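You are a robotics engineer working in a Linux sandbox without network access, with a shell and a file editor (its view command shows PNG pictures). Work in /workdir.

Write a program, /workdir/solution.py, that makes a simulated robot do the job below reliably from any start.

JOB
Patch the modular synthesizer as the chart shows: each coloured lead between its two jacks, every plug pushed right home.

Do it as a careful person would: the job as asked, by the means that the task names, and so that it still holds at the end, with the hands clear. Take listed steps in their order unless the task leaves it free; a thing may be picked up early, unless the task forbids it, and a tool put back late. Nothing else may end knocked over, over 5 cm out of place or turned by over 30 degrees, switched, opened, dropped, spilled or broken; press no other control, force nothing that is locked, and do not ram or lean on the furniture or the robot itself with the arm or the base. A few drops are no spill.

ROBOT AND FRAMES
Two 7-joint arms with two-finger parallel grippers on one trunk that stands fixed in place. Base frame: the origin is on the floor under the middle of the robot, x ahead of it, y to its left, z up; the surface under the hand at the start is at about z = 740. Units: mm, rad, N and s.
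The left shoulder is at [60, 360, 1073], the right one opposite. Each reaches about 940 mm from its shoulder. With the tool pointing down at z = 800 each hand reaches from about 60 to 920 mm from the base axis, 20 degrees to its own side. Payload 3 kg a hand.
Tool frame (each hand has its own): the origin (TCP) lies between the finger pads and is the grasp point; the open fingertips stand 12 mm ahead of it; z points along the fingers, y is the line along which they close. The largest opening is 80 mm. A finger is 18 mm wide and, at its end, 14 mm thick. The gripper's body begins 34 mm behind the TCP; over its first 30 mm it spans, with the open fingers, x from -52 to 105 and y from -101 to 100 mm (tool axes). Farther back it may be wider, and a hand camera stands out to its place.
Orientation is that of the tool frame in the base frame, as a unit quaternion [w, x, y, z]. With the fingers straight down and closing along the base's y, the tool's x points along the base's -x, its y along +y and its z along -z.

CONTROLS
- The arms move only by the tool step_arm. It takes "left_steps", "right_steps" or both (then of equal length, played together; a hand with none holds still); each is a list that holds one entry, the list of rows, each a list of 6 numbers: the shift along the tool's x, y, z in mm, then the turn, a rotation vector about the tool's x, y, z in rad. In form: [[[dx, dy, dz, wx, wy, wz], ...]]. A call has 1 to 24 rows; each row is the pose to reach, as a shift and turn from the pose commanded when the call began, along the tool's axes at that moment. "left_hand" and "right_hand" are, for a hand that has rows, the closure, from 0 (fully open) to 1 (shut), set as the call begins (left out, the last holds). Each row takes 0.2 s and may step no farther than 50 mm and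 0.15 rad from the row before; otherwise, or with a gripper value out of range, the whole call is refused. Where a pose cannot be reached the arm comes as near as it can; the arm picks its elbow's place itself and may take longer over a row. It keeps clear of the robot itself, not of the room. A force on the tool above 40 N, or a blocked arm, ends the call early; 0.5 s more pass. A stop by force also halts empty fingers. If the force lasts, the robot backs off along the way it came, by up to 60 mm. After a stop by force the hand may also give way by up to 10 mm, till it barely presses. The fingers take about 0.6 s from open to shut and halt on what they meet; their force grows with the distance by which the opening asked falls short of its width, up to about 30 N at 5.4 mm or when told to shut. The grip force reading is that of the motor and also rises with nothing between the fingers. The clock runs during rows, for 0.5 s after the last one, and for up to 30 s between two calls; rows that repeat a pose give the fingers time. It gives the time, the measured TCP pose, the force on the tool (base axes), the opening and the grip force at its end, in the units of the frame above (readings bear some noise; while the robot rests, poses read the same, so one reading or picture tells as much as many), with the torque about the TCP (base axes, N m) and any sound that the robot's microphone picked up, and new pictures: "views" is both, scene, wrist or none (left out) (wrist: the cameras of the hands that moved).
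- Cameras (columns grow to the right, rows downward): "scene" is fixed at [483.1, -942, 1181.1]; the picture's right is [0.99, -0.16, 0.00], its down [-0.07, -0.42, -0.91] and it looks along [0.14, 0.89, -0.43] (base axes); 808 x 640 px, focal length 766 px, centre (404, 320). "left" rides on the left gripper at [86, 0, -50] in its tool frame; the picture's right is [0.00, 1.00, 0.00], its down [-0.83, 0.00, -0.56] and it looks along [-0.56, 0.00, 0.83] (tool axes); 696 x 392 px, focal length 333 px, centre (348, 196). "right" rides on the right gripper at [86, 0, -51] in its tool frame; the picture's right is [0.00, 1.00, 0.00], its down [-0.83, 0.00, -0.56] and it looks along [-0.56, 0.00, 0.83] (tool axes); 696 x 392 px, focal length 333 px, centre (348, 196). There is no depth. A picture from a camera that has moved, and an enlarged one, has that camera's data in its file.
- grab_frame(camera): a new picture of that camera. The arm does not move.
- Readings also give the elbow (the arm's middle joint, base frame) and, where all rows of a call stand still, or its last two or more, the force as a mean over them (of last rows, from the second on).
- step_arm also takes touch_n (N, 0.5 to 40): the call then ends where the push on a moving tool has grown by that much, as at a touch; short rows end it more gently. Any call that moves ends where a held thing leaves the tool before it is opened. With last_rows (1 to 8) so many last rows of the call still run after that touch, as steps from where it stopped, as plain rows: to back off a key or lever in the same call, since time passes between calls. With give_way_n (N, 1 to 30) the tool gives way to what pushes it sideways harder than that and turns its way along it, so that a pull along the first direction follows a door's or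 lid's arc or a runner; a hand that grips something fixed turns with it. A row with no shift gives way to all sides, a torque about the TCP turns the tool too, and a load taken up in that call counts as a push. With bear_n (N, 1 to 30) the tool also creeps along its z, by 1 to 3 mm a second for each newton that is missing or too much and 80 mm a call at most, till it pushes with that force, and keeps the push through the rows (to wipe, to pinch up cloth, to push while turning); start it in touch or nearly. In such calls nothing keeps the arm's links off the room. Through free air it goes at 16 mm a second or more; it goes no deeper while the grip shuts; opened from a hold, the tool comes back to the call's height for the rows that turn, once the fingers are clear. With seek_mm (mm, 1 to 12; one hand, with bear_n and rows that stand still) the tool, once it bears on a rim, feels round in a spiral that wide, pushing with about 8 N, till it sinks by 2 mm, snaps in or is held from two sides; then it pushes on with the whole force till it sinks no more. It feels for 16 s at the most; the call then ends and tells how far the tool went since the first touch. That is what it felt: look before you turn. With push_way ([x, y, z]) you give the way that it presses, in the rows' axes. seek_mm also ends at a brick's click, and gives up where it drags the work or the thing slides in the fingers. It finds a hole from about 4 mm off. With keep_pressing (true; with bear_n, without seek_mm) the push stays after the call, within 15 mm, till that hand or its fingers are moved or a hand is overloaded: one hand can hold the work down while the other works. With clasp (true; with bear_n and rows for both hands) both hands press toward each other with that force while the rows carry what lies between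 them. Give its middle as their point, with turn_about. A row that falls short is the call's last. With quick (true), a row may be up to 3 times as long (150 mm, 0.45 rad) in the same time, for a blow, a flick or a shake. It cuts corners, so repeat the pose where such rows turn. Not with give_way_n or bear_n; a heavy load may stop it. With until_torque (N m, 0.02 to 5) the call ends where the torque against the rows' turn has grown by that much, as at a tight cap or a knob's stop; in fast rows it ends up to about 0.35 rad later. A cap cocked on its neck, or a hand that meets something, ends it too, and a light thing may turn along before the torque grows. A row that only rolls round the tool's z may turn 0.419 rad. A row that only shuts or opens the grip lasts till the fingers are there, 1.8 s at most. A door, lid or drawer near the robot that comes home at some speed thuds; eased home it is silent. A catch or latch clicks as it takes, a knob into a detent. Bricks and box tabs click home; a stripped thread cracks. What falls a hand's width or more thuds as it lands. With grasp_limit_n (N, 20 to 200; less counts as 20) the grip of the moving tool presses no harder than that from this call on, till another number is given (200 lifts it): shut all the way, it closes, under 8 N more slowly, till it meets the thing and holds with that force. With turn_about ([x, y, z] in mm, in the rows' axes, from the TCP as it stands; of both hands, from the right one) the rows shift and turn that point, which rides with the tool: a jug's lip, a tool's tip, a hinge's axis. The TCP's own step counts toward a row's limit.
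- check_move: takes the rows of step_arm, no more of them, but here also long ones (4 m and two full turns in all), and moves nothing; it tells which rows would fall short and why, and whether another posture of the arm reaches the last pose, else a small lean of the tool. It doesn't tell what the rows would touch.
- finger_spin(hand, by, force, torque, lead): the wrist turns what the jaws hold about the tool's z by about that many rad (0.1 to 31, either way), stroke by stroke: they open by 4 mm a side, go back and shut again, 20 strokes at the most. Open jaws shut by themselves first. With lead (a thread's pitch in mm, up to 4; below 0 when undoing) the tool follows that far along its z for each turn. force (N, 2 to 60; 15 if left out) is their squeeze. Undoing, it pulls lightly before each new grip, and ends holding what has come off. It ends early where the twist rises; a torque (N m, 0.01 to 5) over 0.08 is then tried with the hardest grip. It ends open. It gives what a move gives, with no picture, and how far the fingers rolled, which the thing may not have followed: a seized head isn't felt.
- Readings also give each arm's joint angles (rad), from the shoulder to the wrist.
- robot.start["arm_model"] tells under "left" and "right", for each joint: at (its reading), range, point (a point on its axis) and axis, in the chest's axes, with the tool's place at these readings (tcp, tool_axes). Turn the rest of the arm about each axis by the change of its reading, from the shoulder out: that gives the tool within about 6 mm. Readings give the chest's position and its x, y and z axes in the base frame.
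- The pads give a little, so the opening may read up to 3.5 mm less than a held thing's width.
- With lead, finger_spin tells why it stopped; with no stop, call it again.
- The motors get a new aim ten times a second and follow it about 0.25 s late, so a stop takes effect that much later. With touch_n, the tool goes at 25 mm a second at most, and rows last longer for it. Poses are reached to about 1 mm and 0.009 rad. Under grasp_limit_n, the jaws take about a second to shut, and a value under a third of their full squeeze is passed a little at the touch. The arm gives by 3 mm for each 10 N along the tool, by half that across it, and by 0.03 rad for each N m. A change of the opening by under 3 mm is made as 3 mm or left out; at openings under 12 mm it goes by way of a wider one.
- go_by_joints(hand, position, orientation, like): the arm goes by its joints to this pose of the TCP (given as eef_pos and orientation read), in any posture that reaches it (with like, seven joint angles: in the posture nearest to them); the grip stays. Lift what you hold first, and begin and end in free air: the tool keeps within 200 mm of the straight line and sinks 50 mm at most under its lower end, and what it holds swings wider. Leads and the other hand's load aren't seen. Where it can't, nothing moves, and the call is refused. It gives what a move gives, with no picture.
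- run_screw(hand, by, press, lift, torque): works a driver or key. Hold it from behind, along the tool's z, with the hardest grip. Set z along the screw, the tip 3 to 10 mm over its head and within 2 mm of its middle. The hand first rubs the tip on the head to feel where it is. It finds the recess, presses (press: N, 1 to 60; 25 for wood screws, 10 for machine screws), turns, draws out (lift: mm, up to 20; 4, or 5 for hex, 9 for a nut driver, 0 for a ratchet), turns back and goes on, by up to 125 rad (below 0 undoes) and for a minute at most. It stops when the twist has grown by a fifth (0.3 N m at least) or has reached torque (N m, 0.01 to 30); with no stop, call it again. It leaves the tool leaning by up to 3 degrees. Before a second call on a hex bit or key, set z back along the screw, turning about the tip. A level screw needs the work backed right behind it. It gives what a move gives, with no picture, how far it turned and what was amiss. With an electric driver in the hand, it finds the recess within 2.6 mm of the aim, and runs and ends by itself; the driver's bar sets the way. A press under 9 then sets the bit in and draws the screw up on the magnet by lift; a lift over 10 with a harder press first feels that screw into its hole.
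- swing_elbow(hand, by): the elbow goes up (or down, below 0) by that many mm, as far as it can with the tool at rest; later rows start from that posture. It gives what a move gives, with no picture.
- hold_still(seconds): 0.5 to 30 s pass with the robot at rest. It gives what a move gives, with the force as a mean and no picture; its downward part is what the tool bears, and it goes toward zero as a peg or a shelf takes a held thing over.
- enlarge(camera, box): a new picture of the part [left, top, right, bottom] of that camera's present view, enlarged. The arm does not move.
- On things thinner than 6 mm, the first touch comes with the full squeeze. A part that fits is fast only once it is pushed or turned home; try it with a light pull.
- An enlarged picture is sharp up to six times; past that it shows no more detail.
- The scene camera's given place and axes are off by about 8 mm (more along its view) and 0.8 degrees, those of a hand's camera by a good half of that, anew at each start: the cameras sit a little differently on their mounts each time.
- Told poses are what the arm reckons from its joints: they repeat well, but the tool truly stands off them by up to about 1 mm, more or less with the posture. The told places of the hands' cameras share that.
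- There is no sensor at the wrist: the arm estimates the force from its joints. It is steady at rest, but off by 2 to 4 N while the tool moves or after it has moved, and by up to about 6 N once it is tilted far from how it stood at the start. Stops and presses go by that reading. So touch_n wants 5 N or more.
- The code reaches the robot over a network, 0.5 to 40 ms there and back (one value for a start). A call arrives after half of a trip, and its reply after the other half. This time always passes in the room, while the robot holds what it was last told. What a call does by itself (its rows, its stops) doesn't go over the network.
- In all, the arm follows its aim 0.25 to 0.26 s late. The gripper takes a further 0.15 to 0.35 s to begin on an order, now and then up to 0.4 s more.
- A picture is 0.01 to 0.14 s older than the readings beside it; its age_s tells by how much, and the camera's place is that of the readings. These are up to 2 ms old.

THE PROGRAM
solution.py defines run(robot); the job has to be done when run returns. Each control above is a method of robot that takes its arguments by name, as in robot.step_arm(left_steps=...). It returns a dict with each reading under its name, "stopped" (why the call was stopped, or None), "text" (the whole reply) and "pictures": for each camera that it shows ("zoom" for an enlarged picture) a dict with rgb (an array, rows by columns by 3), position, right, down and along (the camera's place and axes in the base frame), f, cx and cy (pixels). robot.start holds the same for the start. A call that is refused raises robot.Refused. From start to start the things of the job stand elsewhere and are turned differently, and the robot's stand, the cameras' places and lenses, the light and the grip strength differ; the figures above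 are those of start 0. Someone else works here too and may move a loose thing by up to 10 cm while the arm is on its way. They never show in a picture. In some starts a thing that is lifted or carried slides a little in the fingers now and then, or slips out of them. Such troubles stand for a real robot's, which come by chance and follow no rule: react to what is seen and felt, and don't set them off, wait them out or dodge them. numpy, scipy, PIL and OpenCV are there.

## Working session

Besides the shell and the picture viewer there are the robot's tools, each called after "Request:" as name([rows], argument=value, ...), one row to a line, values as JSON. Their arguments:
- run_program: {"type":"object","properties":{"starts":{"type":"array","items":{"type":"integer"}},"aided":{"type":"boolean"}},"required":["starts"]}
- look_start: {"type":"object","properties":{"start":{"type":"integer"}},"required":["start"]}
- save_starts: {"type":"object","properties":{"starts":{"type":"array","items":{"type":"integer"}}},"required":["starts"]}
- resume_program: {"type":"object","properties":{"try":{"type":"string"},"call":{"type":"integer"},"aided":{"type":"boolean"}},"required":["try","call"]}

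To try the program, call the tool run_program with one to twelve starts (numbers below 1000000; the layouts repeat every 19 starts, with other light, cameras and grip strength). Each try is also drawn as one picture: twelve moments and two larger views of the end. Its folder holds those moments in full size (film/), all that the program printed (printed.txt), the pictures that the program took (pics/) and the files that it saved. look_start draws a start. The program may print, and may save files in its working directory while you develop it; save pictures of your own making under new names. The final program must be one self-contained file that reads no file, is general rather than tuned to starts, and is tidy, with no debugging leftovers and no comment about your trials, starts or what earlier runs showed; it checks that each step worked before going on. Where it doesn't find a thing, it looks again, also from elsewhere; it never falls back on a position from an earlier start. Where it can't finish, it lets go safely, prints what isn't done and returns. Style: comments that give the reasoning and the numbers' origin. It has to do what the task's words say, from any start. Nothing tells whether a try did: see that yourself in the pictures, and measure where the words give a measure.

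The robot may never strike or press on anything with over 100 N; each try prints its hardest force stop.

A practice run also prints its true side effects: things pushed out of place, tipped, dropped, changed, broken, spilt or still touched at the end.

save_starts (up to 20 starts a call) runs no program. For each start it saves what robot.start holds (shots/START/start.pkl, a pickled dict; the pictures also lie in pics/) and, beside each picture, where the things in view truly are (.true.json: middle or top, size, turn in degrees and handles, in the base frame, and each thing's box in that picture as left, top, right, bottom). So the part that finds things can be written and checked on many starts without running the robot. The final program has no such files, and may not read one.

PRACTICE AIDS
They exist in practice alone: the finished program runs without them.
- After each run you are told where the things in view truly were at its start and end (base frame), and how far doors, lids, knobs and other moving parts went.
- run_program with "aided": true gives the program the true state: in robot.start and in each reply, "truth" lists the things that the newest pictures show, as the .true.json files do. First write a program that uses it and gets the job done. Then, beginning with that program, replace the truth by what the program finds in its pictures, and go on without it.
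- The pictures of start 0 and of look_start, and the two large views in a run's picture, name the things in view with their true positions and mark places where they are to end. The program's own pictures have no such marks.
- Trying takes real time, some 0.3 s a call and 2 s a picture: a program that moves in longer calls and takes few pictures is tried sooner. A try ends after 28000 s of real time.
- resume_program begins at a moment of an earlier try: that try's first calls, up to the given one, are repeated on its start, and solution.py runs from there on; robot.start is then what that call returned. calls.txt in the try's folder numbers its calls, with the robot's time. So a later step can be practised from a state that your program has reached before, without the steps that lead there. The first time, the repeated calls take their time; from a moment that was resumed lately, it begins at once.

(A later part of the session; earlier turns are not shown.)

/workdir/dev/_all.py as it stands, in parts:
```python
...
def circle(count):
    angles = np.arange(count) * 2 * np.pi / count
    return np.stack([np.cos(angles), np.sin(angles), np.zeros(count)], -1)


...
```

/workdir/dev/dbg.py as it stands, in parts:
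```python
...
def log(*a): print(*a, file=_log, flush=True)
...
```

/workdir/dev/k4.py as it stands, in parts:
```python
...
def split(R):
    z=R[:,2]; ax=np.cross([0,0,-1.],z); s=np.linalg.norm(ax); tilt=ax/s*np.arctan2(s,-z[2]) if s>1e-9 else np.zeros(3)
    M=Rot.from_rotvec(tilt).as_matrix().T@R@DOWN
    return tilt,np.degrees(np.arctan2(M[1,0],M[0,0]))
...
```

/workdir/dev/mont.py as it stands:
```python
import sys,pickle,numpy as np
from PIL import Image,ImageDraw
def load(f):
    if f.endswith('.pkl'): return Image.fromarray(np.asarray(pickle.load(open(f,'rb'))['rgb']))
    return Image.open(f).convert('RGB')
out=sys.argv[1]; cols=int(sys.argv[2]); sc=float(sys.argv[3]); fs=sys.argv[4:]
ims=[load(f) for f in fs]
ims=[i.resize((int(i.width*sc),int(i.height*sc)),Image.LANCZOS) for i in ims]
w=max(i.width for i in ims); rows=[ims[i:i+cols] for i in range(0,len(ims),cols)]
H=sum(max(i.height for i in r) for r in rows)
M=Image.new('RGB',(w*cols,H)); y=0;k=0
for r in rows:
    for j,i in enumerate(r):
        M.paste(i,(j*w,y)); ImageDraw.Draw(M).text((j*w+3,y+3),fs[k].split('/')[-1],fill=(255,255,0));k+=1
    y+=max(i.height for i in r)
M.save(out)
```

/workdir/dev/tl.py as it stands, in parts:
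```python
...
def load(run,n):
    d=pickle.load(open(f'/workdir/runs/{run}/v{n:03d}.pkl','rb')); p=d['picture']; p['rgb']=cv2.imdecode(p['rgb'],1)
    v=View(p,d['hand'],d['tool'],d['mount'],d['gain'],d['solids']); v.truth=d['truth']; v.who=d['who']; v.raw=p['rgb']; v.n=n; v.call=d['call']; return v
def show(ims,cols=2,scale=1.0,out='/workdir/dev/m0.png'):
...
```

```bash
cd /workdir; awk '/== round 19 /,/== round 20 /' runs/013_start10/log.txt | grep -v "  v" | cut -c1-190 | sed -n 4,40p; ls runs/013_start10/*.jpg | tr '\n' ' ' | sed 's/runs.013_start10.//g'
```

```text
    c495 t=831.8 look_from L p=[ 620.1  260.4 1050.2] F=[ 0.7  1.6 -1.1] op=0.0 q=[-0.   0.1  0.2  2.  -0.   1.1  0.2] ey=346 {'left_hand': 1.0, 'right_hand': 1.0}  
    c495 t=831.8 look_from R p=[ 619.8 -259.8 1049.8] F=[ 1.2  1.3 -0.4] op=0.0 q=[-0.1  0.1  0.3  2.  -0.   1.   0.2] ey=-347 {'left_hand': 1.0, 'right_hand': 1.0}  
ROUND yellow anchor None jack 3 ('left', array([513.3, 214.8, 745.9]), -165, 0, True) pinned False
    c498 t=838.1 unwind R p=[ 429.8 -470.7 1150.4] F=[ 1.9  0.1 -1. ] op=0.0 q=[-0.3 -0.4  0.   2.3 -0.   1.5 -0.3] ey=-339 {'hand': 'right'}  
    c499 t=839.9 pick L p=[513.8 214.3 942.2] F=[ 1.   1.2 -1.4] op=0.0 q=[ 0.  -0.   0.3  2.5  0.   0.7  0.6] ey=335   
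    c500 t=841.4 aim L p=[513.  214.3 832.8] F=[ 0.5  1.4 -0.4] op=20.0 q=[ 0.1  0.3  0.2  2.5 -0.1  0.4  0.7] ey=331 {'left_hand': 0.75}  
    c502 t=843.3 aim L p=[512.4 214.1 787. ] F=[ 0.8  1.9 -0.1] op=20.0 q=[ 0.1  0.4  0.2  2.5 -0.2  0.3  0.7] ey=324 {'left_hand': 0.75}  
    c504 t=845.1 pick L p=[513.3 213.9 759.5] F=[ 0.5  1.2 -0.1] op=20.0 q=[ 0.1  0.5  0.1  2.4 -0.2  0.3  0.8] ey=319   
    c505 t=847.1 pick L p=[512.2 214.9 752.5] F=[ 0.3  1.4 -0.9] op=20.0 q=[ 0.1  0.5  0.1  2.4 -0.2  0.2  0.8] ey=317 {'touch_n': 6}  stopped in row 7 (left hand): the force on the tool cha
    c506 t=848.4 pick L p=[512.2 214.9 752.5] F=[ 0.3  1.4 -0.9] op=10.3 q=[ 0.1  0.5  0.1  2.4 -0.2  0.2  0.8] ey=317 {'left_hand': 1.0}  
    c507 t=851.7 lift L p=[ 513.7  216.1 1085.3] F=[ 1.5  1.5 -1.4] op=10.3 q=[ 0.1 -0.2  0.2  2.3  0.1  1.1  0.5] ey=341   
    c508 t=856.0 hand_over L p=[ 540.     5.4 1089.5] F=[ 1.4  2.3 -0.1] op=10.3 q=[ 0.4  0.   0.1  2.2  1.1  0.8 -1.8] ey=321   
    c509 t=860.0 hand_over R p=[ 440.1  -96.  1166.2] F=[ 5.5  0.2 -3.9] op=32.0 q=[-0.2 -0.5  0.4  2.4  1.2  1.2  1.3] ey=-311 {'right_hand': 0.6}  
    c511 t=862.0 hand_over R p=[ 640.5  -96.  1165.4] F=[ 5.7  1.9 -2.4] op=32.0 q=[-0.2  0.1  0.5  1.8  0.9  1.1  1.4] ey=-347 {'right_hand': 0.6}  
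    c513 t=864.3 hand_over R p=[ 537.7  -33.8 1150.3] F=[ 4.5  1.2 -1.4] op=32.0 q=[-0.1 -0.1  0.5  2.1  1.1  1.   1.4] ey=-323   
    c514 t=866.0 hand_over R p=[ 539.8  -18.1 1112.7] F=[ 4.1  0.7 -2.4] op=32.0 q=[-0.1 -0.   0.5  2.2  1.1  0.9  1.4] ey=-322   
    c515 t=867.5 hand_over R p=[ 538.5  -16.3 1104.7] F=[ 4.7  1.7 -2.4] op=32.0 q=[-0.1 -0.   0.6  2.2  1.1  0.9  1.3] ey=-322 {'touch_n': 8}  
    c516 t=868.9 hand_over R p=[ 538.9  -16.4 1104.7] F=[ 6.9  1.7 -2.8] op=10.3 q=[-0.1 -0.   0.6  2.2  1.1  0.9  1.3] ey=-322 {'right_hand': 1.0}  
    c517 t=870.2 hand_over L p=[ 539.6    5.4 1089.5] F=[ 0.9  1.3 -0.6] op=30.4 q=[ 0.4  0.   0.1  2.2  1.1  0.8 -1.8] ey=321 {'left_hand': 0.62}  
    c518 t=872.1 hand_over L p=[ 540.3  114.  1116.7] F=[ 1.   1.  -0.2] op=30.4 q=[ 0.2 -0.1  0.   2.3  1.   1.1 -1.9] ey=350   
    c519 t=875.1 unwind L p=[ 429.8  421.8 1149.6] F=[ 1.2  1.9 -0.9] op=30.4 q=[-0.2 -0.5  0.   2.3 -0.   1.5 -0.2] ey=344 {'hand': 'left'}  
    c520 t=879.3 trail R p=[ 552.7  -22.4 1098.3] F=[ 4.   1.4 -2.8] op=10.3 q=[-0.  -0.   0.5  2.1  0.7  0.8 -0.2] ey=-320   
    c521 t=883.2 trail R p=[ 565.6  -29.2 1092.2] F=[ 2.5  0.8 -1.6] op=10.3 q=[-0.   0.   0.5  2.1  0.3  0.8 -1.7] ey=-319   
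    c522 t=887.1 trail R p=[ 580.3  -35.9 1085. ] F=[ 1.2  1.6 -1.8] op=10.3 q=[-0.1  0.1  0.7  1.9 -0.1  0.9 -3.2] ey=-320   
    c523 t=888.6 trail R p=[ 580.   -36.3 1035.3] F=[ 1.4  0.4 -1.1] op=10.3 q=[-0.1  0.2  0.7  2.  -0.1  0.8 -3.2] ey=-321   
    c524 t=891.8 insert R p=[739.4  82.3 901.7] F=[ 1.5  1.1 -0.7] op=10.3 q=[ 0.3  1.   0.5  1.  -0.5  1.  -3.1] ey=-231   
    c525 t=893.5 insert R p=[742.9  83.6 865.7] F=[ 1.3  0.5 22.8] op=10.6 q=[ 0.3  1.1  0.5  1.  -0.5  1.  -3.1] ey=-228   
TROUBLE the right hand fell short of its goal | ['time_s: 893.5', "right joints allow a turn about the tool's z of: [5.585, -0.524]", 'hardest press of base, trunk or arm so far: 91 N', 'sto
    c527 t=896.0 lift R p=[ 744.    79.8 1068.3] F=[ 1.7  0.3 -0.2] op=10.6 q=[ 0.4  1.   0.5  0.6 -0.4  1.4 -3.2] ey=-202   
TROUBLE in recovery the right hand fell short of its goal
    c528 t=897.1 withdraw R p=[ 744.    79.9 1068.3] F=[ 1.7  0.4 -0.3] op=20.7 q=[ 0.4  1.   0.5  0.6 -0.4  1.4 -3.2] ey=-202 {'right_hand': 0.75} ['heard: thud'] 
    c529 t=898.5 withdraw R p=[ 738.1   75.3 1099. ] F=[ 1.8 -0.3 -1.5] op=20.7 q=[ 0.4  1.   0.5  0.4 -0.4  1.5 -3.2] ey=-193   
TROUBLE in recovery the right hand fell short of its goal
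    c530 t=899.4 withdraw R p=[ 738.2   75.  1099. ] F=[ 1.8 -0.3 -1.4] op=20.7 q=[ 0.4  1.   0.5  0.4 -0.4  1.5 -3.2] ey=-193 {'right_hand': 0.74}  
    c531 t=900.5 withdraw R p=[ 734.1   73.4 1110.7] F=[ 1.8  0.  -1.5] op=20.7 q=[ 0.5  1.   0.4  0.4 -0.3  1.6 -3.2] ey=-191   
TROUBLE in recovery the right hand fell short of its goal
== round 20 after call 531, real 1858 s, cpu 87 s, seated [1, 5, 6, 12, 15]
s0064_insert.jpg s0101_insert.jpg s0142_insert.jpg s0177_insert.jpg s0218_insert.jpg s0234_trouble.jpg s0255_trouble.jpg s0276_trouble.jpg s0297_trouble.jpg s0318_trouble.jpg s0339_trouble.jpg s0360_trouble.jpg s0381_trouble.jpg s0402_trouble.jpg s0423_trouble.jpg s0444_trouble.jpg s0467_trouble.jpg s0487_trouble.jpg s0526_trouble.jpg s0549_trouble.jpg s0630_insert.jpg s0679_trouble.jpg s0723_trouble.jpg s0773_trouble.jpg s0792_trouble.jpg s0813_trouble.jpg s0839_trouble.jpg s0879_trouble.jpg s0911_trouble.jpg s0942_trouble.jpg s0973_trouble.jpg s1004_trouble.jpg s1035_trouble.jpg s1066_trouble.jpg s1097_trouble.jpg s1108_trouble.jpg s1123_trouble.jpg s1138_trouble.jpg s1153_trouble.jpg s1168_trouble.jpg s1183_trouble.jpg s1198_trouble.jpg s1213_trouble.jpg s1228_trouble.jpg s1243_trouble.jpg s1258_trouble.jpg s1311_trouble.jpg s1332_trouble.jpg s1351_trouble.jpg s1392_trouble.jpg s1404_trouble.jpg s1416_trouble.jpg s1428_trouble.jpg s1440_trouble.jpg s1452_trouble.jpg s1464_trouble.jpg s1476_trouble.jpg s1522_insert.jpg 
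```

```bash
cd /workdir/runs/013_start10; python3 ../../dev/mont.py ../../dev/m0.png 2 0.85 s0444_trouble.jpg s0487_trouble.jpg s0526_trouble.jpg s0630_insert.jpg; grep -o "hardest press[^']*" log.txt | uniq -c; cat printed.txt | tail -5
```

```text
     30 hardest press of base, trunk or arm so far: 91 N
seated 2
```

View /workdir/dev/m0.png

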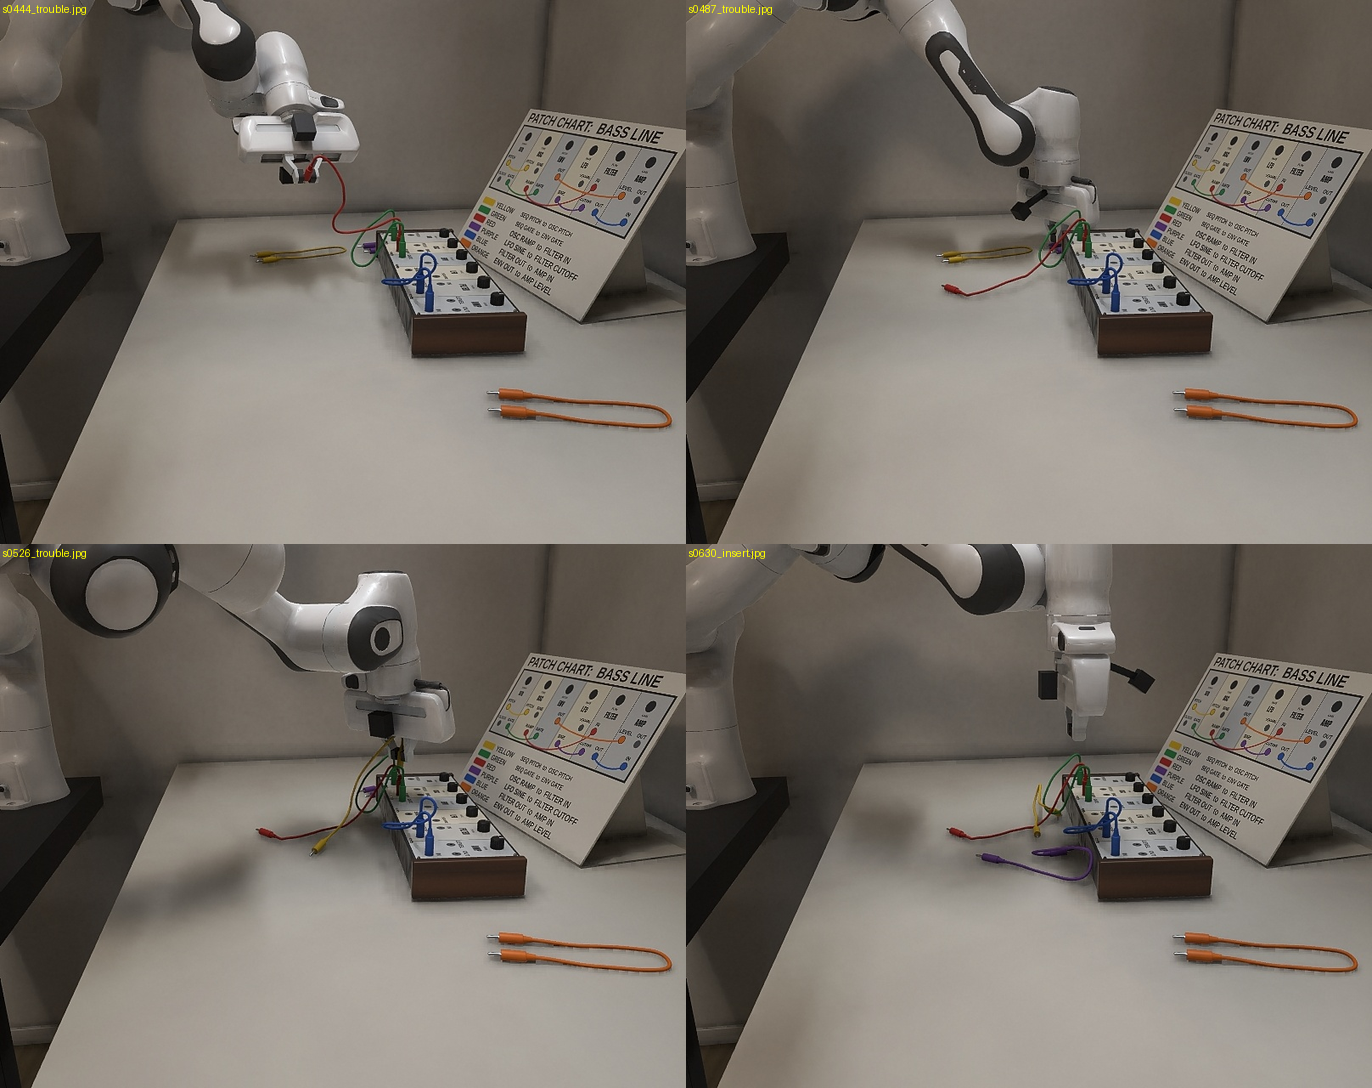

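```bash
cd /workdir/runs/013_start12; ls *.jpg | tail -22 | tr '\n' ' '; awk '/== round 40 /,/== round 41 /' log.txt | grep "  v" | tr '\n' ' '; awk '/== round 49 /,/== round 50 /' log.txt | grep "  v" | tr '\n' ' '; awk '/== round 5 /,/== round 6 /' log.txt | grep "  v" | tr '\n' ' '; awk '/== round 17 /,/== round 18 /' log.txt | grep "  v" | tr '\n' ' '
```

```text
s0791_trouble.jpg s0814_trouble.jpg s0835_trouble.jpg s0881_insert.jpg s0897_trouble.jpg s0919_trouble.jpg s0946_trouble.jpg s0964_trouble.jpg s0982_trouble.jpg s1028_insert.jpg s1052_insert.jpg s1072_trouble.jpg s1099_insert.jpg s1142_insert.jpg s1176_insert.jpg s1210_insert.jpg s1248_trouble.jpg s1286_insert.jpg s1320_insert.jpg s1357_insert.jpg s1376_trouble.jpg s1388_trouble.jpg     v236 left survey f=333     v237 right survey f=333     v238 left insert f=659     v239 left insert f=860     v240 left check_plugs f=333     v241 right check_plugs f=333     v242 left check_plugs f=1634     v243 left check_plugs f=1485     v244 left check_plugs f=1502     v245 left check_plugs f=1634     v246 left check_plugs f=1634     v247 left check_plugs f=1634     v248 right check_plugs f=1697     v354 left survey f=333     v355 right survey f=333     v356 right aim f=333     v051 left survey f=333     v052 right survey f=333     v053 left aim f=333     v054 left aim f=333     v111 left survey f=333     v112 right survey f=333     v113 left aim f=333     v114 left aim f=333     v115 left aim f=333     v116 left aim f=333 
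```

```bash
cd /workdir/dev; cat > t5.py <<'E'
from tl import *
R='013_start12'
sc=lambda n: cv2.imread(f'../runs/{R}/{n}.jpg')[130:522,60:756,::-1]
show([load(R,236),load(R,237),sc('s1028_insert'),load(R,355),load(R,54),load(R,114),load(R,115),load(R,116)],2,1.0)
E
python3 t5.py
```

```text
(no output)
```

View /workdir/dev/m0.png

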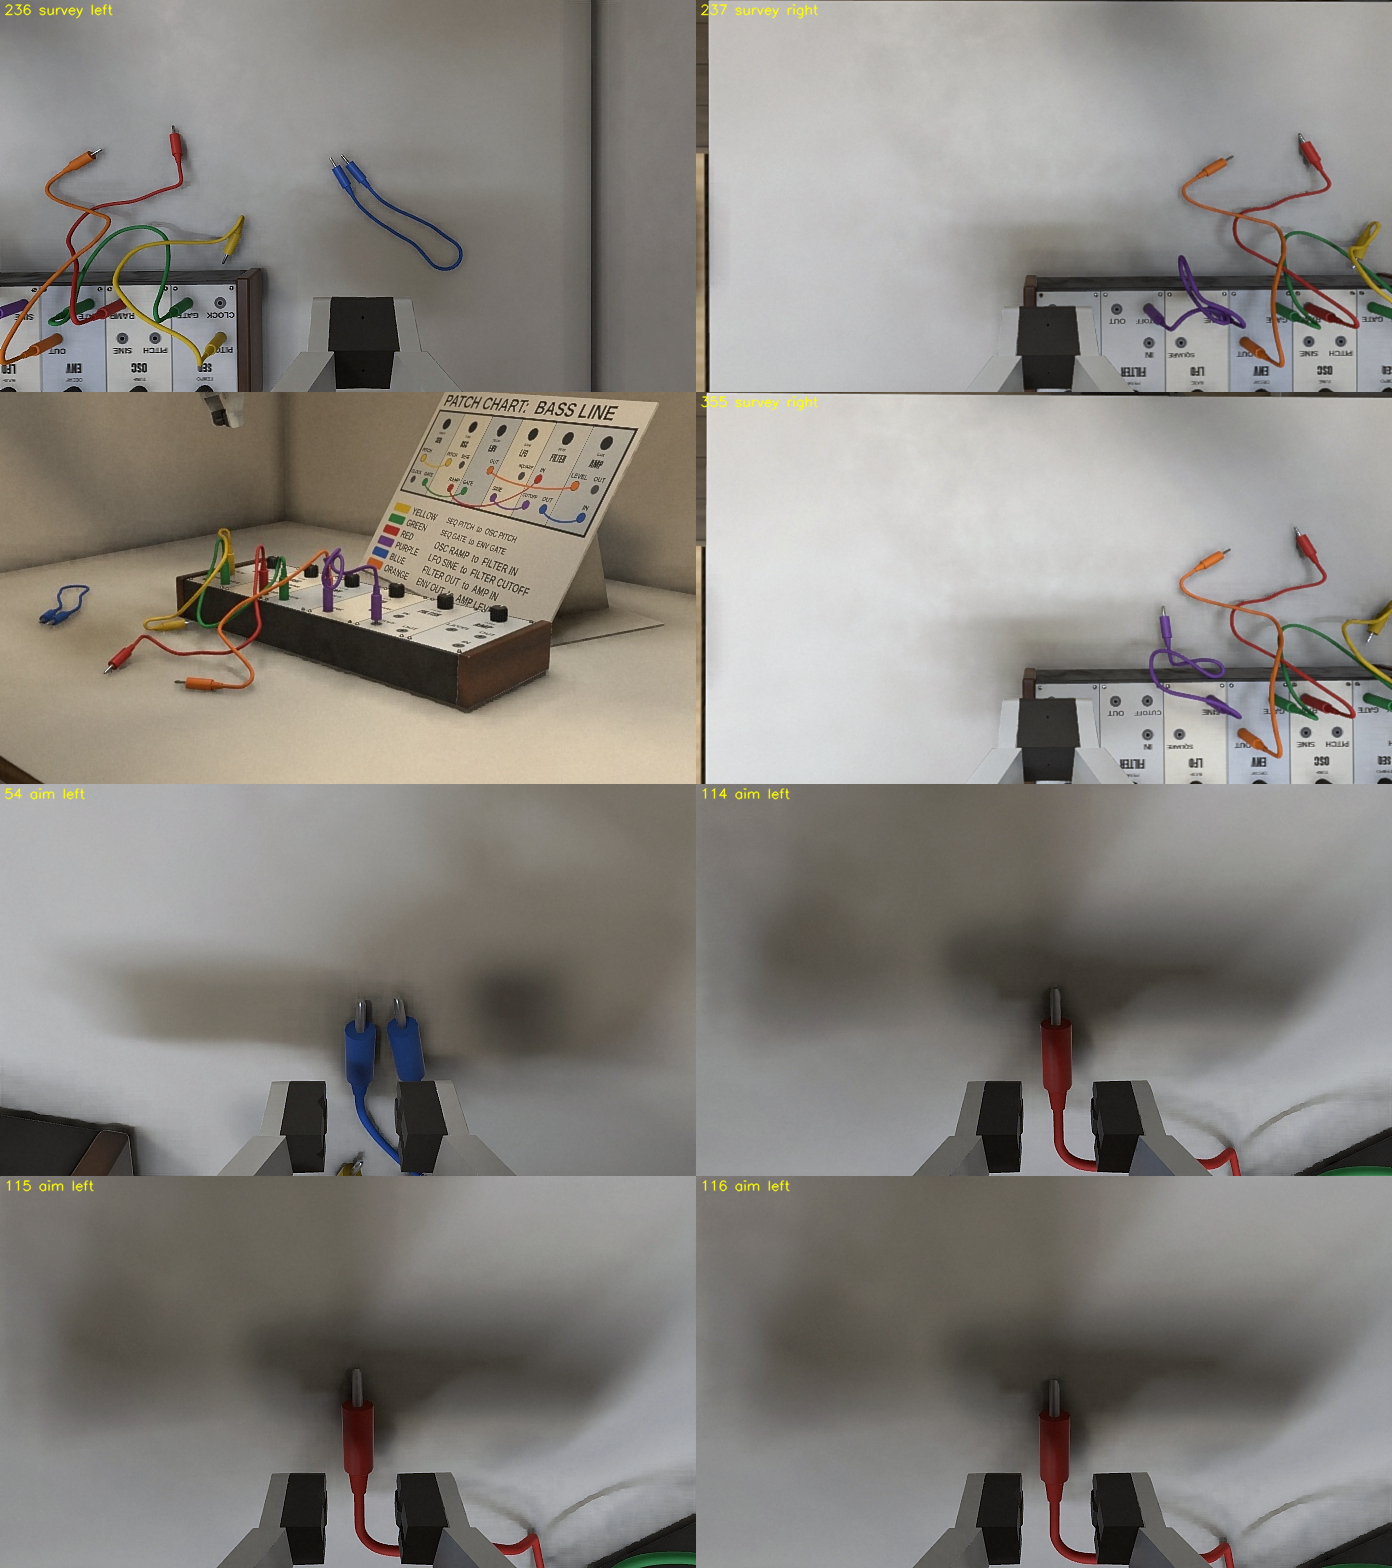

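```bash
cd /workdir; cat > dev/x4.py <<'E'
import numpy as np
from scipy.spatial.transform import Rotation
np.set_printoptions(precision=1, suppress=True, linewidth=200)
def run(robot):
    h='left'; s=robot.start
    def rep(tag,r):
        print(tag,np.array(r[h+'_eef_pos']),np.array(r[h+'_wrist_force']),np.array(r[h+'_ft_torque'])*100,r[h+'_opening'],[l for l in r['text'].splitlines() if l.startswith('heard')],(r.get('stopped') or '')[:60])
    w,x,y,z=s[h+'_orientation']; R=Rotation.from_quat([x,y,z,w]).as_matrix()
    print(R); rep('start',s)
    d=np.array([0,0,-1.0])@R
    for k in range(14):
        r=robot.step_arm(**{h+'_steps':[[list(d)+[0,0,0]]*3]}); rep(k,r)
        if 'snap' in r['text'] or r['stopped']: break
E
cp dev/x4.py solution.py
```

```text
(no output)
```

Request:
resume_program(try="013_start0", call=123)

```text
start 0: the program ran to its end; ended at 232 s after 13 calls; force stops 0; side effects: wj purple lead a is still touched; wj purple lead is still touched; picture: runs/014_start0/film.png
truly, at the start (base frame, mm): blue patch lead middle [555.0, 276.0, 743.0]; blue plug middle [475.0, 323.0, 746.0], turned 56.0 degrees; blue plug middle [453.0, 292.0, 746.0], turned 56.0 degrees; yellow patch lead middle [615.0, 226.0, 743.0]; yellow plug middle [517.0, 248.0, 746.0], turned 88.0 degrees; yellow plug middle [516.0, 210.0, 746.0], turned 88.0 degrees; purple patch lead middle [606.0, 121.0, 743.0]; purple plug middle [515.0, 163.0, 746.0], turned 76.0 degrees; purple plug middle [506.0, 126.0, 746.0], turned 76.0 degrees; green patch lead middle [605.0, -245.0, 743.0]; green plug middle [536.0, -174.0, 746.0], turned 81.0 degrees; green plug middle [530.0, -212.0, 746.0], turned 81.0 degrees; orange patch lead middle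 [600.0, -383.0, 743.0]; orange plug middle [510.0, -340.0, 746.0], turned 75.0 degrees; orange plug middle [500.0, -376.0, 746.0], turned 75.0 degrees; red patch lead middle [693.0, -442.0, 743.0]
truly, at the end (base frame, mm): blue patch lead middle [555.0, 276.0, 743.0]; blue plug middle [475.0, 323.0, 746.0], turned 56.0 degrees; blue plug middle [453.0, 292.0, 746.0], turned 56.0 degrees; yellow patch lead middle [614.0, 226.0, 743.0]; purple patch lead middle [593.0, -118.0, 820.0]; purple plug middle [577.0, -125.0, 803.0], turned 130.0 degrees; purple plug middle [552.0, -61.0, 804.0], turned -97.0 degrees; green patch lead middle [597.0, -258.0, 743.0]; green plug middle [537.0, -178.0, 746.0], turned 72.0 degrees; green plug middle [528.0, -213.0, 746.0], turned 71.0 degrees; orange patch lead middle [600.0, -383.0, 743.0]; orange plug middle [510.0, -340.0, 746.0], turned 75.0 degrees; orange plug middle [500.0, -376.0, 746.0], turned 75.0 degrees; red patch lead middle [693.0, -442.0, 743.0]; red plug middle [593.0, -455.0, 746.0], turned 108.0 degrees; red plug middle [605.0, -491.0, 746.0], turned 108.0 degrees
[[-0.5 -0.9 -0.1]
 [-0.9  0.5 -0.2]
 [ 0.2  0.  -1. ]]
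start [ 576.3 -124.8  819.8] [ 2.4 -0.4  2.6] [-16.  19.   3.] 10.1 [] stopped in row 4 (left hand): it sank and bears again, or is
0 [ 576.3 -124.8  819.8] [1.7 0.5 5.1] [-13.  19.   2.] 10.1 [] 
1 [ 576.3 -124.8  819.8] [1.3 0.8 7. ] [-10.  24.   1.] 10.1 [] 
2 [ 576.3 -124.9  819.8] [0.3 1.7 8.9] [-11.  22.   2.] 10.1 [] 
3 [ 576.3 -124.9  819.8] [-0.2  2.2 10.4] [-9. 26.  2.] 10.1 [] 
4 [ 576.4 -124.9  819.8] [-1.   2.6 12.3] [-6. 30.  3.] 10.1 [] 
5 [ 576.4 -124.9  819.8] [-1.8  3.6 14.2] [-5. 32.  2.] 10.1 [] 
6 [ 576.4 -125.   819.8] [-2.4  3.9 16. ] [-2. 34.  2.] 10.1 [] 
7 [ 576.4 -125.   819.8] [-2.9  4.6 17.9] [ 1. 38.  3.] 10.1 [] 
8 [ 576.7 -125.1  819.7] [-3.2  4.6 19.3] [ 0. 35.  1.] 10.4 [] 
9 [ 576.7 -125.2  819.7] [-4.4  5.8 21.5] [ 0. 39.  2.] 10.4 [] 
10 [ 576.8 -125.2  819.6] [-5.3  6.3 23.4] [ 2. 39.  1.] 10.4 [] 
11 [ 576.8 -125.2  819.4] [-5.9  6.8 25.1] [ 3. 40.  0.] 10.4 [] 
12 [ 576.8 -125.2  815.6] [-5.5  6.4 17.6] [-15.  37.   8.] 10.4 ['heard: snap']
```

```bash
cd /workdir; cat > dev/x4.py <<'E'
import numpy as np
from scipy.spatial.transform import Rotation
np.set_printoptions(precision=1, suppress=True, linewidth=200)
def run(robot):
    h='left'; s=robot.start
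    def rep(tag,r):
        print(tag,np.array(r[h+'_eef_pos']),np.array(r[h+'_wrist_force']),np.array(r[h+'_ft_torque'])*100,r[h+'_opening'],[l for l in r['text'].splitlines() if l.startswith('heard')],(r.get('stopped') or '')[:60])
    w,x,y,z=s[h+'_orientation']; R=Rotation.from_quat([x,y,z,w]).as_matrix()
    rep('start',s)
    F0=np.array(s[h+'_wrist_force']); F=F0
    for k in range(14):
        d=np.array([0,0,-1.5]); d[:2]=(F-F0)[:2]*0.25
        r=robot.step_arm(**{h+'_steps':[[list(d@R)+[0,0,0]]*3]}); rep(np.round(d,1),r); F=np.array(r[h+'_wrist_force'])
        if 'snap' in r['text'] or r['stopped']: break
E
cp dev/x4.py solution.py
```

```text
(no output)
```

Request:
resume_program(try="013_start0", call=123)

```text
start 0: the program ran to its end; ended at 226 s after 8 calls; force stops 0; side effects: wj purple lead a is still touched; wj purple lead is still touched; picture: runs/015_start0/film.png
truly, at the start (base frame, mm): blue patch lead middle [555.0, 276.0, 743.0]; blue plug middle [475.0, 323.0, 746.0], turned 56.0 degrees; blue plug middle [453.0, 292.0, 746.0], turned 56.0 degrees; yellow patch lead middle [615.0, 226.0, 743.0]; yellow plug middle [517.0, 248.0, 746.0], turned 88.0 degrees; yellow plug middle [516.0, 210.0, 746.0], turned 88.0 degrees; purple patch lead middle [606.0, 121.0, 743.0]; purple plug middle [515.0, 163.0, 746.0], turned 76.0 degrees; purple plug middle [506.0, 126.0, 746.0], turned 76.0 degrees; green patch lead middle [605.0, -245.0, 743.0]; green plug middle [536.0, -174.0, 746.0], turned 81.0 degrees; green plug middle [530.0, -212.0, 746.0], turned 81.0 degrees; orange patch lead middle [600.0, -383.0, 743.0]; orange plug middle [510.0, -340.0, 746.0], turned 75.0 degrees; orange plug middle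 [500.0, -376.0, 746.0], turned 75.0 degrees; red patch lead middle [693.0, -442.0, 743.0]
truly, at the end (base frame, mm): blue plug middle [475.0, 323.0, 746.0], turned 56.0 degrees; blue plug middle [453.0, 292.0, 746.0], turned 56.0 degrees; purple patch lead middle [591.0, -118.0, 819.0]; purple plug middle [576.0, -125.0, 804.0], turned 130.0 degrees; purple plug middle [552.0, -61.0, 804.0], turned -98.0 degrees; green patch lead middle [597.0, -258.0, 743.0]; green plug middle [537.0, -178.0, 746.0], turned 72.0 degrees; green plug middle [528.0, -213.0, 746.0], turned 71.0 degrees; orange patch lead middle [600.0, -383.0, 743.0]; orange plug middle [510.0, -340.0, 746.0], turned 75.0 degrees; orange plug middle [500.0, -376.0, 746.0], turned 75.0 degrees; red patch lead middle [693.0, -442.0, 743.0]; red plug middle [593.0, -455.0, 746.0], turned 108.0 degrees; red plug middle [605.0, -491.0, 746.0], turned 108.0 degrees; filter peak knob middle [670.0, -106.0, 799.0], turned to 135.0 degrees (shut 0.0, open 270.0); modulator rate knob middle [645.0, -43.0, 799.0], turned to 135.0 degrees (shut 0.0, open 270.0)
truly, parts that move: filter peak knob turns from 0 (shut) to 270 (open) degrees: 135 at the start, 135 to 135 on the way, 135 at the end; modulator rate knob turns from 0 (shut) to 270 (open) degrees: 135 at the start, 135 to 135 on the way, 135 at the end
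start [ 576.3 -124.8  819.8] [ 2.4 -0.4  2.6] [-16.  19.   3.] 10.1 [] stopped in row 4 (left hand): it sank and bears again, or is
[ 0.   0.  -1.5] [ 576.3 -124.9  819.8] [1.  1.2 6.5] [-10.  22.   2.] 10.1 [] 
[-0.4  0.4 -1.5] [ 576.3 -124.9  819.8] [0.  1.8 8.4] [-9. 23.  4.] 10.1 [] 
[-0.6  0.6 -1.5] [ 576.1 -124.7  819.8] [ 1.2 -1.   8.5] [-12.  14.   6.] 10.1 [] 
[-0.3 -0.2 -1.5] [ 576.2 -124.8  819.8] [ 0.   1.4 12.3] [-2. 20.  5.] 10.1 [] 
[-0.6  0.4 -1.5] [ 576.1 -124.7  819.8] [ 1.3 -0.4 14.7] [-1. 22.  5.] 10.1 [] 
[-0.3  0.  -1.5] [ 576.1 -124.7  819.8] [ 1.  -0.1 16.4] [-2. 25.  5.] 10.1 [] 
[-0.4  0.1 -1.5] [ 576.1 -124.7  819.7] [ 0.5  0.2 18.4] [ 1. 27.  4.] 10.1 [] 
[-0.5  0.2 -1.5] [ 575.9 -124.6  816.8] [ 3.6  0.1 16.4] [-15.  20.  14.] 10.1 ['heard: snap']
```

```bash
cd /workdir/dev; cat > t6.py <<'E'
import pickle,glob,sys,numpy as np,re
for run in sys.argv[1:]:
    last=None; o=[]
    for f in sorted(glob.glob(f'../runs/{run}/state*.pkl')):
        d=pickle.load(open(f,'rb')); p=(*np.round(d['panel'][0],1),round(d['panel'][1],1))
        if p!=last: o.append(f[-8:-4]+str(tuple(float(x) for x in p)))
        last=p
    print(run,*o)
    for l in open(f'../runs/{run}/log.txt'):
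        if 'draw_out' in l: print('   ',l.split('op=')[0].strip())
E
python3 t6.py 013_start0 013_start2 013_start3 013_start5 013_start10 013_start12; cat ../src/c_panel.py
```

```text
013_start0 0025(606.4, -2.0, 792.4, 1.2) 0092(545.1, -45.1, 792.4, 21.8)
    c38 t=50.0 draw_out L p=[495.4 128.2 766.2] F=[ 7.9 -1.8 -1.6]
    c39 t=53.8 draw_out L p=[265.9  63.5 766. ] F=[12.3  0.9 -0.5]
    c449 t=794.1 draw_out L p=[620.6 247.3 766.2] F=[2.5 0.1 0.2]
    c450 t=798.0 draw_out L p=[454.2 446.4 765.3] F=[ 2.  -0.6  1.2]
013_start2 0025(680.5, -5.8, 792.6, -1.0)
    c38 t=48.6 draw_out L p=[535.6 149.8 766.2] F=[ 2.9 -1.2 -1.4]
    c39 t=52.5 draw_out L p=[274.3 134.6 766.1] F=[ 1.7 -0.1 -0.3]
    c128 t=213.5 draw_out R p=[ 487.7 -209.8  765.8] F=[0.1 1.2 0.2]
    c129 t=217.4 draw_out R p=[ 363.8 -437.9  766.4] F=[ 0.   0.1 -0.4]
013_start3 0025(608.0, -11.4, 792.3, 2.0)
    c124 t=213.2 draw_out R p=[ 466.  -242.   765.8] F=[-0.4 -0.5  0.1]
    c125 t=217.2 draw_out R p=[ 372.9 -484.9  765.1] F=[-1.3  0.3  1.1]
    c938 t=1541.2 draw_out L p=[524.1 236.5 766.2] F=[-1.3  0.  -1.4]
    c939 t=1545.2 draw_out L p=[287.1 132.8 767.1] F=[-2.   0.4 -0.2]
013_start5 0025(655.7, -56.0, 792.7, 1.4)
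013_start10 0022(736.6, -1.3, 792.4, -4.2) 0261(697.5, -33.9, 792.4, -3.8)
    c38 t=50.0 draw_out R p=[ 545.1 -267.7  766.2] F=[1.8 0.9 1.6]
    c39 t=53.9 draw_out R p=[ 343.3 -429.9  767.2] F=[-0.7  0.3  0.6]
    c743 t=1381.4 draw_out R p=[ 756.1 -365.6  766.8] F=[ 2.1  1.4 -1.4]
    c744 t=1385.5 draw_out R p=[ 497.8 -356.6  766.5] F=[ 2.7  1.5 -1.3]
013_start12 0025(673.7, -63.1, 793.4, 0.3)
    c38 t=49.2 draw_out R p=[ 563.2 -220.1  765.7] F=[-0.5 -1.1 -3.4]
    c39 t=53.1 draw_out R p=[ 304.5 -190.3  766.7] F=[ 1.4  0.  -1.4]
    c112 t=188.1 draw_out L p=[531.4 122.9 767. ] F=[ 4.3  1.2 -1.5]
    c113 t=191.9 draw_out L p=[315.6 230.5 766.1] F=[-0.5  2.  -2.6]
    c539 t=899.5 draw_out R p=[ 639.6 -400.5  766.1] F=[-1.   1.1 -2.6]
    c540 t=903.4 draw_out R p=[ 391.3 -479.6  766.1] F=[ 0.8 -0.6 -1.7]
    c855 t=1436.0 draw_out L p=[645.2 269.3 767.2] F=[ 0.4  1.5 -0.6]
    c856 t=1439.9 draw_out L p=[386.3 284.1 765.9] F=[ 1.5  2.7 -1.8]
    c1002 t=1689.0 draw_out R p=[470.3 -49.  765.7] F=[-0.5 -0.3 -2.2]
    c1003 t=1692.7 draw_out R p=[262.5  71.1 766.1] F=[ 0.9 -1.1 -0.9]


# ---------------------------------------------------------------------------- the panel

class Panel:
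    """Where the synthesizer stands: the middle of its front row of jacks, and its yaw."""

    def __init__(self, origin, yaw):
        self.origin, self.yaw = np.array(origin, float), float(yaw)
        self.axes = turn("z", yaw)
        self.z = self.origin[2]
        self.table = self.z - CASE_HEIGHT
        self.jacks = self.origin + JACK_XY @ self.axes[:, :2].T

    def local(self, points):
        return (np.asarray(points, float) - self.origin) @ self.axes

    def distance(self, points):
        """How far points are from the case, seen from above; below 0 inside it."""
        local = self.local(points)
        x = np.maximum(CASE_X[0] - local[..., 0], local[..., 0] - CASE_X[1])
        y = np.abs(local[..., 1]) - CASE_Y
        return np.hypot(np.maximum(x, 0), np.maximum(y, 0)) + np.minimum(np.maximum(x, y), 0)

    def in_work_area(self, points):
        """Which points are over the table, but not behind the case, where the chart stands."""
        local = self.local(points)
        behind = (local[..., 0] > CASE_X[1] + 20) & (np.abs(local[..., 1]) < CASE_Y + 20)
        return ~behind & (np.abs(points[..., 0] - 600) < 400) & (np.abs(points[..., 1]) < 570)


def find_rings(view, z, x_range, y_range):
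    """The places on the plane z that are dark in a ring and brighter all round it."""
    points = grid(x_range, y_range, z)
    plan = cv2.GaussianBlur(view.sample(view.brightness(), points), (0, 0), 0.7)

    def shifted(offset):
        move = np.float32([[1, 0, -offset[1]], [0, 1, -offset[0]]])
        return cv2.warpAffine(plan, move, plan.shape[::-1])

    steps = [shifted(way * (RING_RADIUS + 1.8)) - shifted(way * (RING_RADIUS - 1.6))
             for way in circle(10)]
    score = np.sort(steps, axis=0)[2] * view.inside(points, 8)  # a label may spoil two ways
    return points[(score > 0.07) & (score >= cv2.dilate(score, np.ones((13, 13))))]


def fit_ring(view, guess, share=0.7):
    """The middle of the ring near guess, from at least that share of its outer edge, or None."""
    ways, radii = circle(48), np.arange(3.6, 9.0, 0.1)
    brightness, coloured = view.brightness(), view.mask()
    middle = np.array(guess, float)
    for _ in range(3):
        points = middle + ways[:, None] * radii[:, None]
        rise = cv2.GaussianBlur(view.sample(brightness, points), (15, 1), 2.5)
        rise = rise[:, 8:] - rise[:, :-8]
        edge = radii[4:-4][rise.argmax(1)]
        seen = (rise.max(1) > 0.08) & (view.sample(coloured, points, 1).max(1) < 0.5)
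        if seen.mean() < share:
            return None
        edges = (middle + ways * edge[:, None])[seen, :2]
        fit = least_squares(
            lambda c: np.append(np.linalg.norm(edges - c[:2], axis=1) - c[2], c[2] - RING_RADIUS),
            [*middle[:2], RING_RADIUS], loss="cauchy", f_scale=0.2)
        middle[:2] = fit.x[:2]
    round_enough = (np.abs(fit.fun[:-1]) < 0.45).sum() >= share * len(ways)
    return middle if round_enough and abs(fit.x[2] - RING_RADIUS) < 0.7 else None


def match_panel(rings, z, empty, needed):
    """The panel whose empty jacks lie on most of the rings, or None if fewer than needed do."""
    if len(rings) < needed:
        return None
    tree, best = cKDTree(rings[:, :2]), (0.0, None)
    for yaw in np.arange(-60.0, 60.0, 0.75):
        pattern = JACK_XY[empty] @ turn("z", yaw)[:2, :2].T
        origins = (rings[:, None, :2] - pattern).reshape(-1, 2)
        misses = tree.query(origins[:, None] + pattern, distance_upper_bound=9.0)[0]
        scores = np.maximum(1 - (misses / 9.0) ** 2, 0).sum(1)
        if scores.max() > best[0]:
            best = (scores.max(), Panel([*origins[scores.argmax()], z], yaw))
    matched = (tree.query(best[1].jacks[empty, :2])[0] < 9.0).sum()
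    return best[1] if matched >= needed else None


def sight_jacks(view, panel):
    """The jacks that a view shows near their expected places, as (indices, pixels)."""
    low, high = panel.jacks.min(0) - 30, panel.jacks.max(0) + 30
    rings = find_rings(view, panel.z, (low[0], high[0]), (low[1], high[1]))
    misses, indices = cKDTree(panel.jacks).query(rings)
    fits = [(i, fit_ring(view, ring)) for ring, miss, i in zip(rings, misses, indices) if miss < 14]
    fits = [(i, view.project(ring)) for i, ring in fits if ring is not None]
    return [i for i, _ in fits], np.array([pixel for _, pixel in fits])


def calibrate(views, panel):
    """Fit the panel's place and both cameras' mounting errors to the rings in all the views.

    Each view may also stand off by the arm's own error. The task gives the sizes: about 4 mm and
    0.5 degrees for a mount, under 1 mm for an arm. Returns the panel, the mounts and the misfit.
    """
    sights = [(view, *sight_jacks(view, panel)) for view in views]
    sights = [sight for sight in sights if len(sight[1]) >= 3]
    mount_size = np.repeat([4.0, np.radians(0.5)], 3)
    arm_size = np.repeat([0.4, np.radians(0.05)], 3)

    def unpack(x):
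        mounts = dict(zip(("left", "right"), x[4:16].reshape(2, 6) * mount_size))
        return Panel(panel.origin + x[:3], panel.yaw + x[3]), mounts

    def misses(x):
        fitted, mounts = unpack(x)
        result = []
        for (view, index, pixels), own in zip(sights, x[16:].reshape(-1, 6)):
            view.remount(mounts[view.hand] + own * arm_size)
            result.append((view.project(fitted.jacks[index]) - pixels).ravel() * 333 / view.f)
        return np.concatenate(result)

    x = np.zeros(16 + 6 * len(sights))
    for scale in (20.0, 0.5):  # first in plain squares, then deaf to a misread ring
        x = least_squares(lambda x: np.append(np.arcsinh(misses(x) / scale) * scale / 0.15, x[4:]),
                          x).x
    misfit = np.median(np.abs(misses(x)))
    fitted, mounts = unpack(x)
    for view in views:
        view.remount(mounts[view.hand])
    return fitted, mounts, misfit
```

```bash
cd /workdir; ls shots | tr '\n' ' '; ls shots/0 shots/0/pics; python3 - <<'E'
import json,glob
f=sorted(glob.glob('/workdir/shots/0/pics/*scene*.true.json'))[0]
d=json.load(open(f)); print(json.dumps(d)[:1500])
E
```

```text
0 1 10 11 12 13 14 15 16 17 18 2 3 4 5 6 7 8 9 shots/0:
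pics
start.pkl

shots/0/pics:
000_left.json
000_left.png
000_left.true.json
000_right.json
000_right.png
000_right.true.json
000_scene.json
000_scene.png
000_scene.true.json
{"time_s": 0.0, "things": [{"name": "blue patch lead", "centre": [555.0, 276.0, 743.0], "corners": [[472.0, 279.0, 745.0], [615.0, 254.0, 742.0], [622.0, 282.0, 742.0], [494.0, 310.0, 745.0]], "top_z": 745.0, "box": [281, 246, 347, 258]}, {"name": "blue plug", "centre": [475.0, 323.0, 746.0], "size": [11.0, 11.0, 50.0], "yaw": 56.0, "tilt": 90, "foot_top_z": [740.0, 751.0], "box": [269, 241, 295, 249]}, {"name": "blue plug", "centre": [453.0, 292.0, 746.0], "size": [11.0, 11.0, 50.0], "yaw": 56.0, "tilt": 90, "foot_top_z": [740.0, 751.0], "box": [257, 248, 282, 256]}, {"name": "yellow patch lead", "centre": [615.0, 226.0, 743.0], "corners": [[539.0, 209.0, 745.0], [674.0, 210.0, 742.0], [674.0, 242.0, 742.0], [540.0, 247.0, 745.0]], "top_z": 745.0, "box": [324, 256, 350, 268]}, {"name": "yellow plug", "centre": [517.0, 248.0, 746.0], "size": [11.0, 11.0, 50.0], "yaw": 88.0, "tilt": 90, "foot_top_z": [740.0, 751.0], "box": [294, 255, 324, 262]}, {"name": "yellow plug", "centre": [516.0, 210.0, 746.0], "size": [11.0, 11.0, 50.0], "yaw": 88.0, "tilt": 91, "foot_top_z": [739.0, 752.0], "box": [293, 263, 325, 271]}, {"name": "purple patch lead", "centre": [606.0, 121.0, 743.0], "corners": [[528.0, 120.0, 745.0], [661.0, 94.0, 742.0], [667.0, 125.0, 742.0], [537.0, 157.0, 745.0]], "top_z": 745.0, "box": [322, 277, 358, 293]}, {"name": "purple plug", "centre": [515.0, 163.0, 746.0], "size": [11.0, 11.0, 50.0], "yaw": 76.0, "tilt": 90, "foot_top_z": [740.0, 752.0], "box": [294, 274, 
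```

```bash
cd /workdir; cat > dev/t7.py <<'E'
import json,glob,numpy as np,cv2
tiles=[]
col=dict(red=(0,0,255),orange=(0,140,255),yellow=(0,210,210),green=(0,170,0),blue=(255,60,0),purple=(200,0,160))
for s in range(19):
    T={}
    for c in ('scene','left','right'):
        for t in json.load(open(f'/workdir/shots/{s}/pics/000_{c}.true.json'))['things']:
            T[(t['name'],tuple(t.get('centre') or t.get('top') or ()))]=t
    im=np.full((200,340,3),255,np.uint8)
    P=lambda p:(int(170-p[1]*.28),int(200-(p[0]-300)*.3))
    for (n,c),t in T.items():
        k=n.split()[0]
        if k in col and 'lead' in n and 'corners' in t: cv2.polylines(im,[np.array([P(p) for p in t['corners']])],True,col[k],1)
        elif k in col and 'plug' in n: cv2.circle(im,P(c),3,col[k],-1)
        elif 'synth' in n and 'size' in t:
            a=np.radians(t['yaw']); R=np.array([[np.cos(a),-np.sin(a)],[np.sin(a),np.cos(a)]])
            cv2.polylines(im,[np.array([P(np.array(c[:2])+R@(np.array(t['size'][:2])*u/2)) for u in np.array([[1,1],[1,-1],[-1,-1],[-1,1]])])],True,(0,0,0),1)
            if s==0: print(t)
    if s==0: print(sorted({n for n,c in T}))
    cv2.putText(im,str(s),(3,15),0,.5,(0,0,0)); cv2.rectangle(im,(0,0),(339,199),(180,180,180)); tiles.append(im)
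tiles.append(tiles[0]*0)
cv2.imwrite('/workdir/dev/m0.png',np.vstack([np.hstack(tiles[i:i+4]) for i in range(0,20,4)]))
E
python3 dev/t7.py
```

```text
['blue patch lead', 'blue plug', 'green patch lead', 'green plug', 'orange patch lead', 'orange plug', 'purple patch lead', 'purple plug', 'red patch lead', 'yellow patch lead', 'yellow plug']
```

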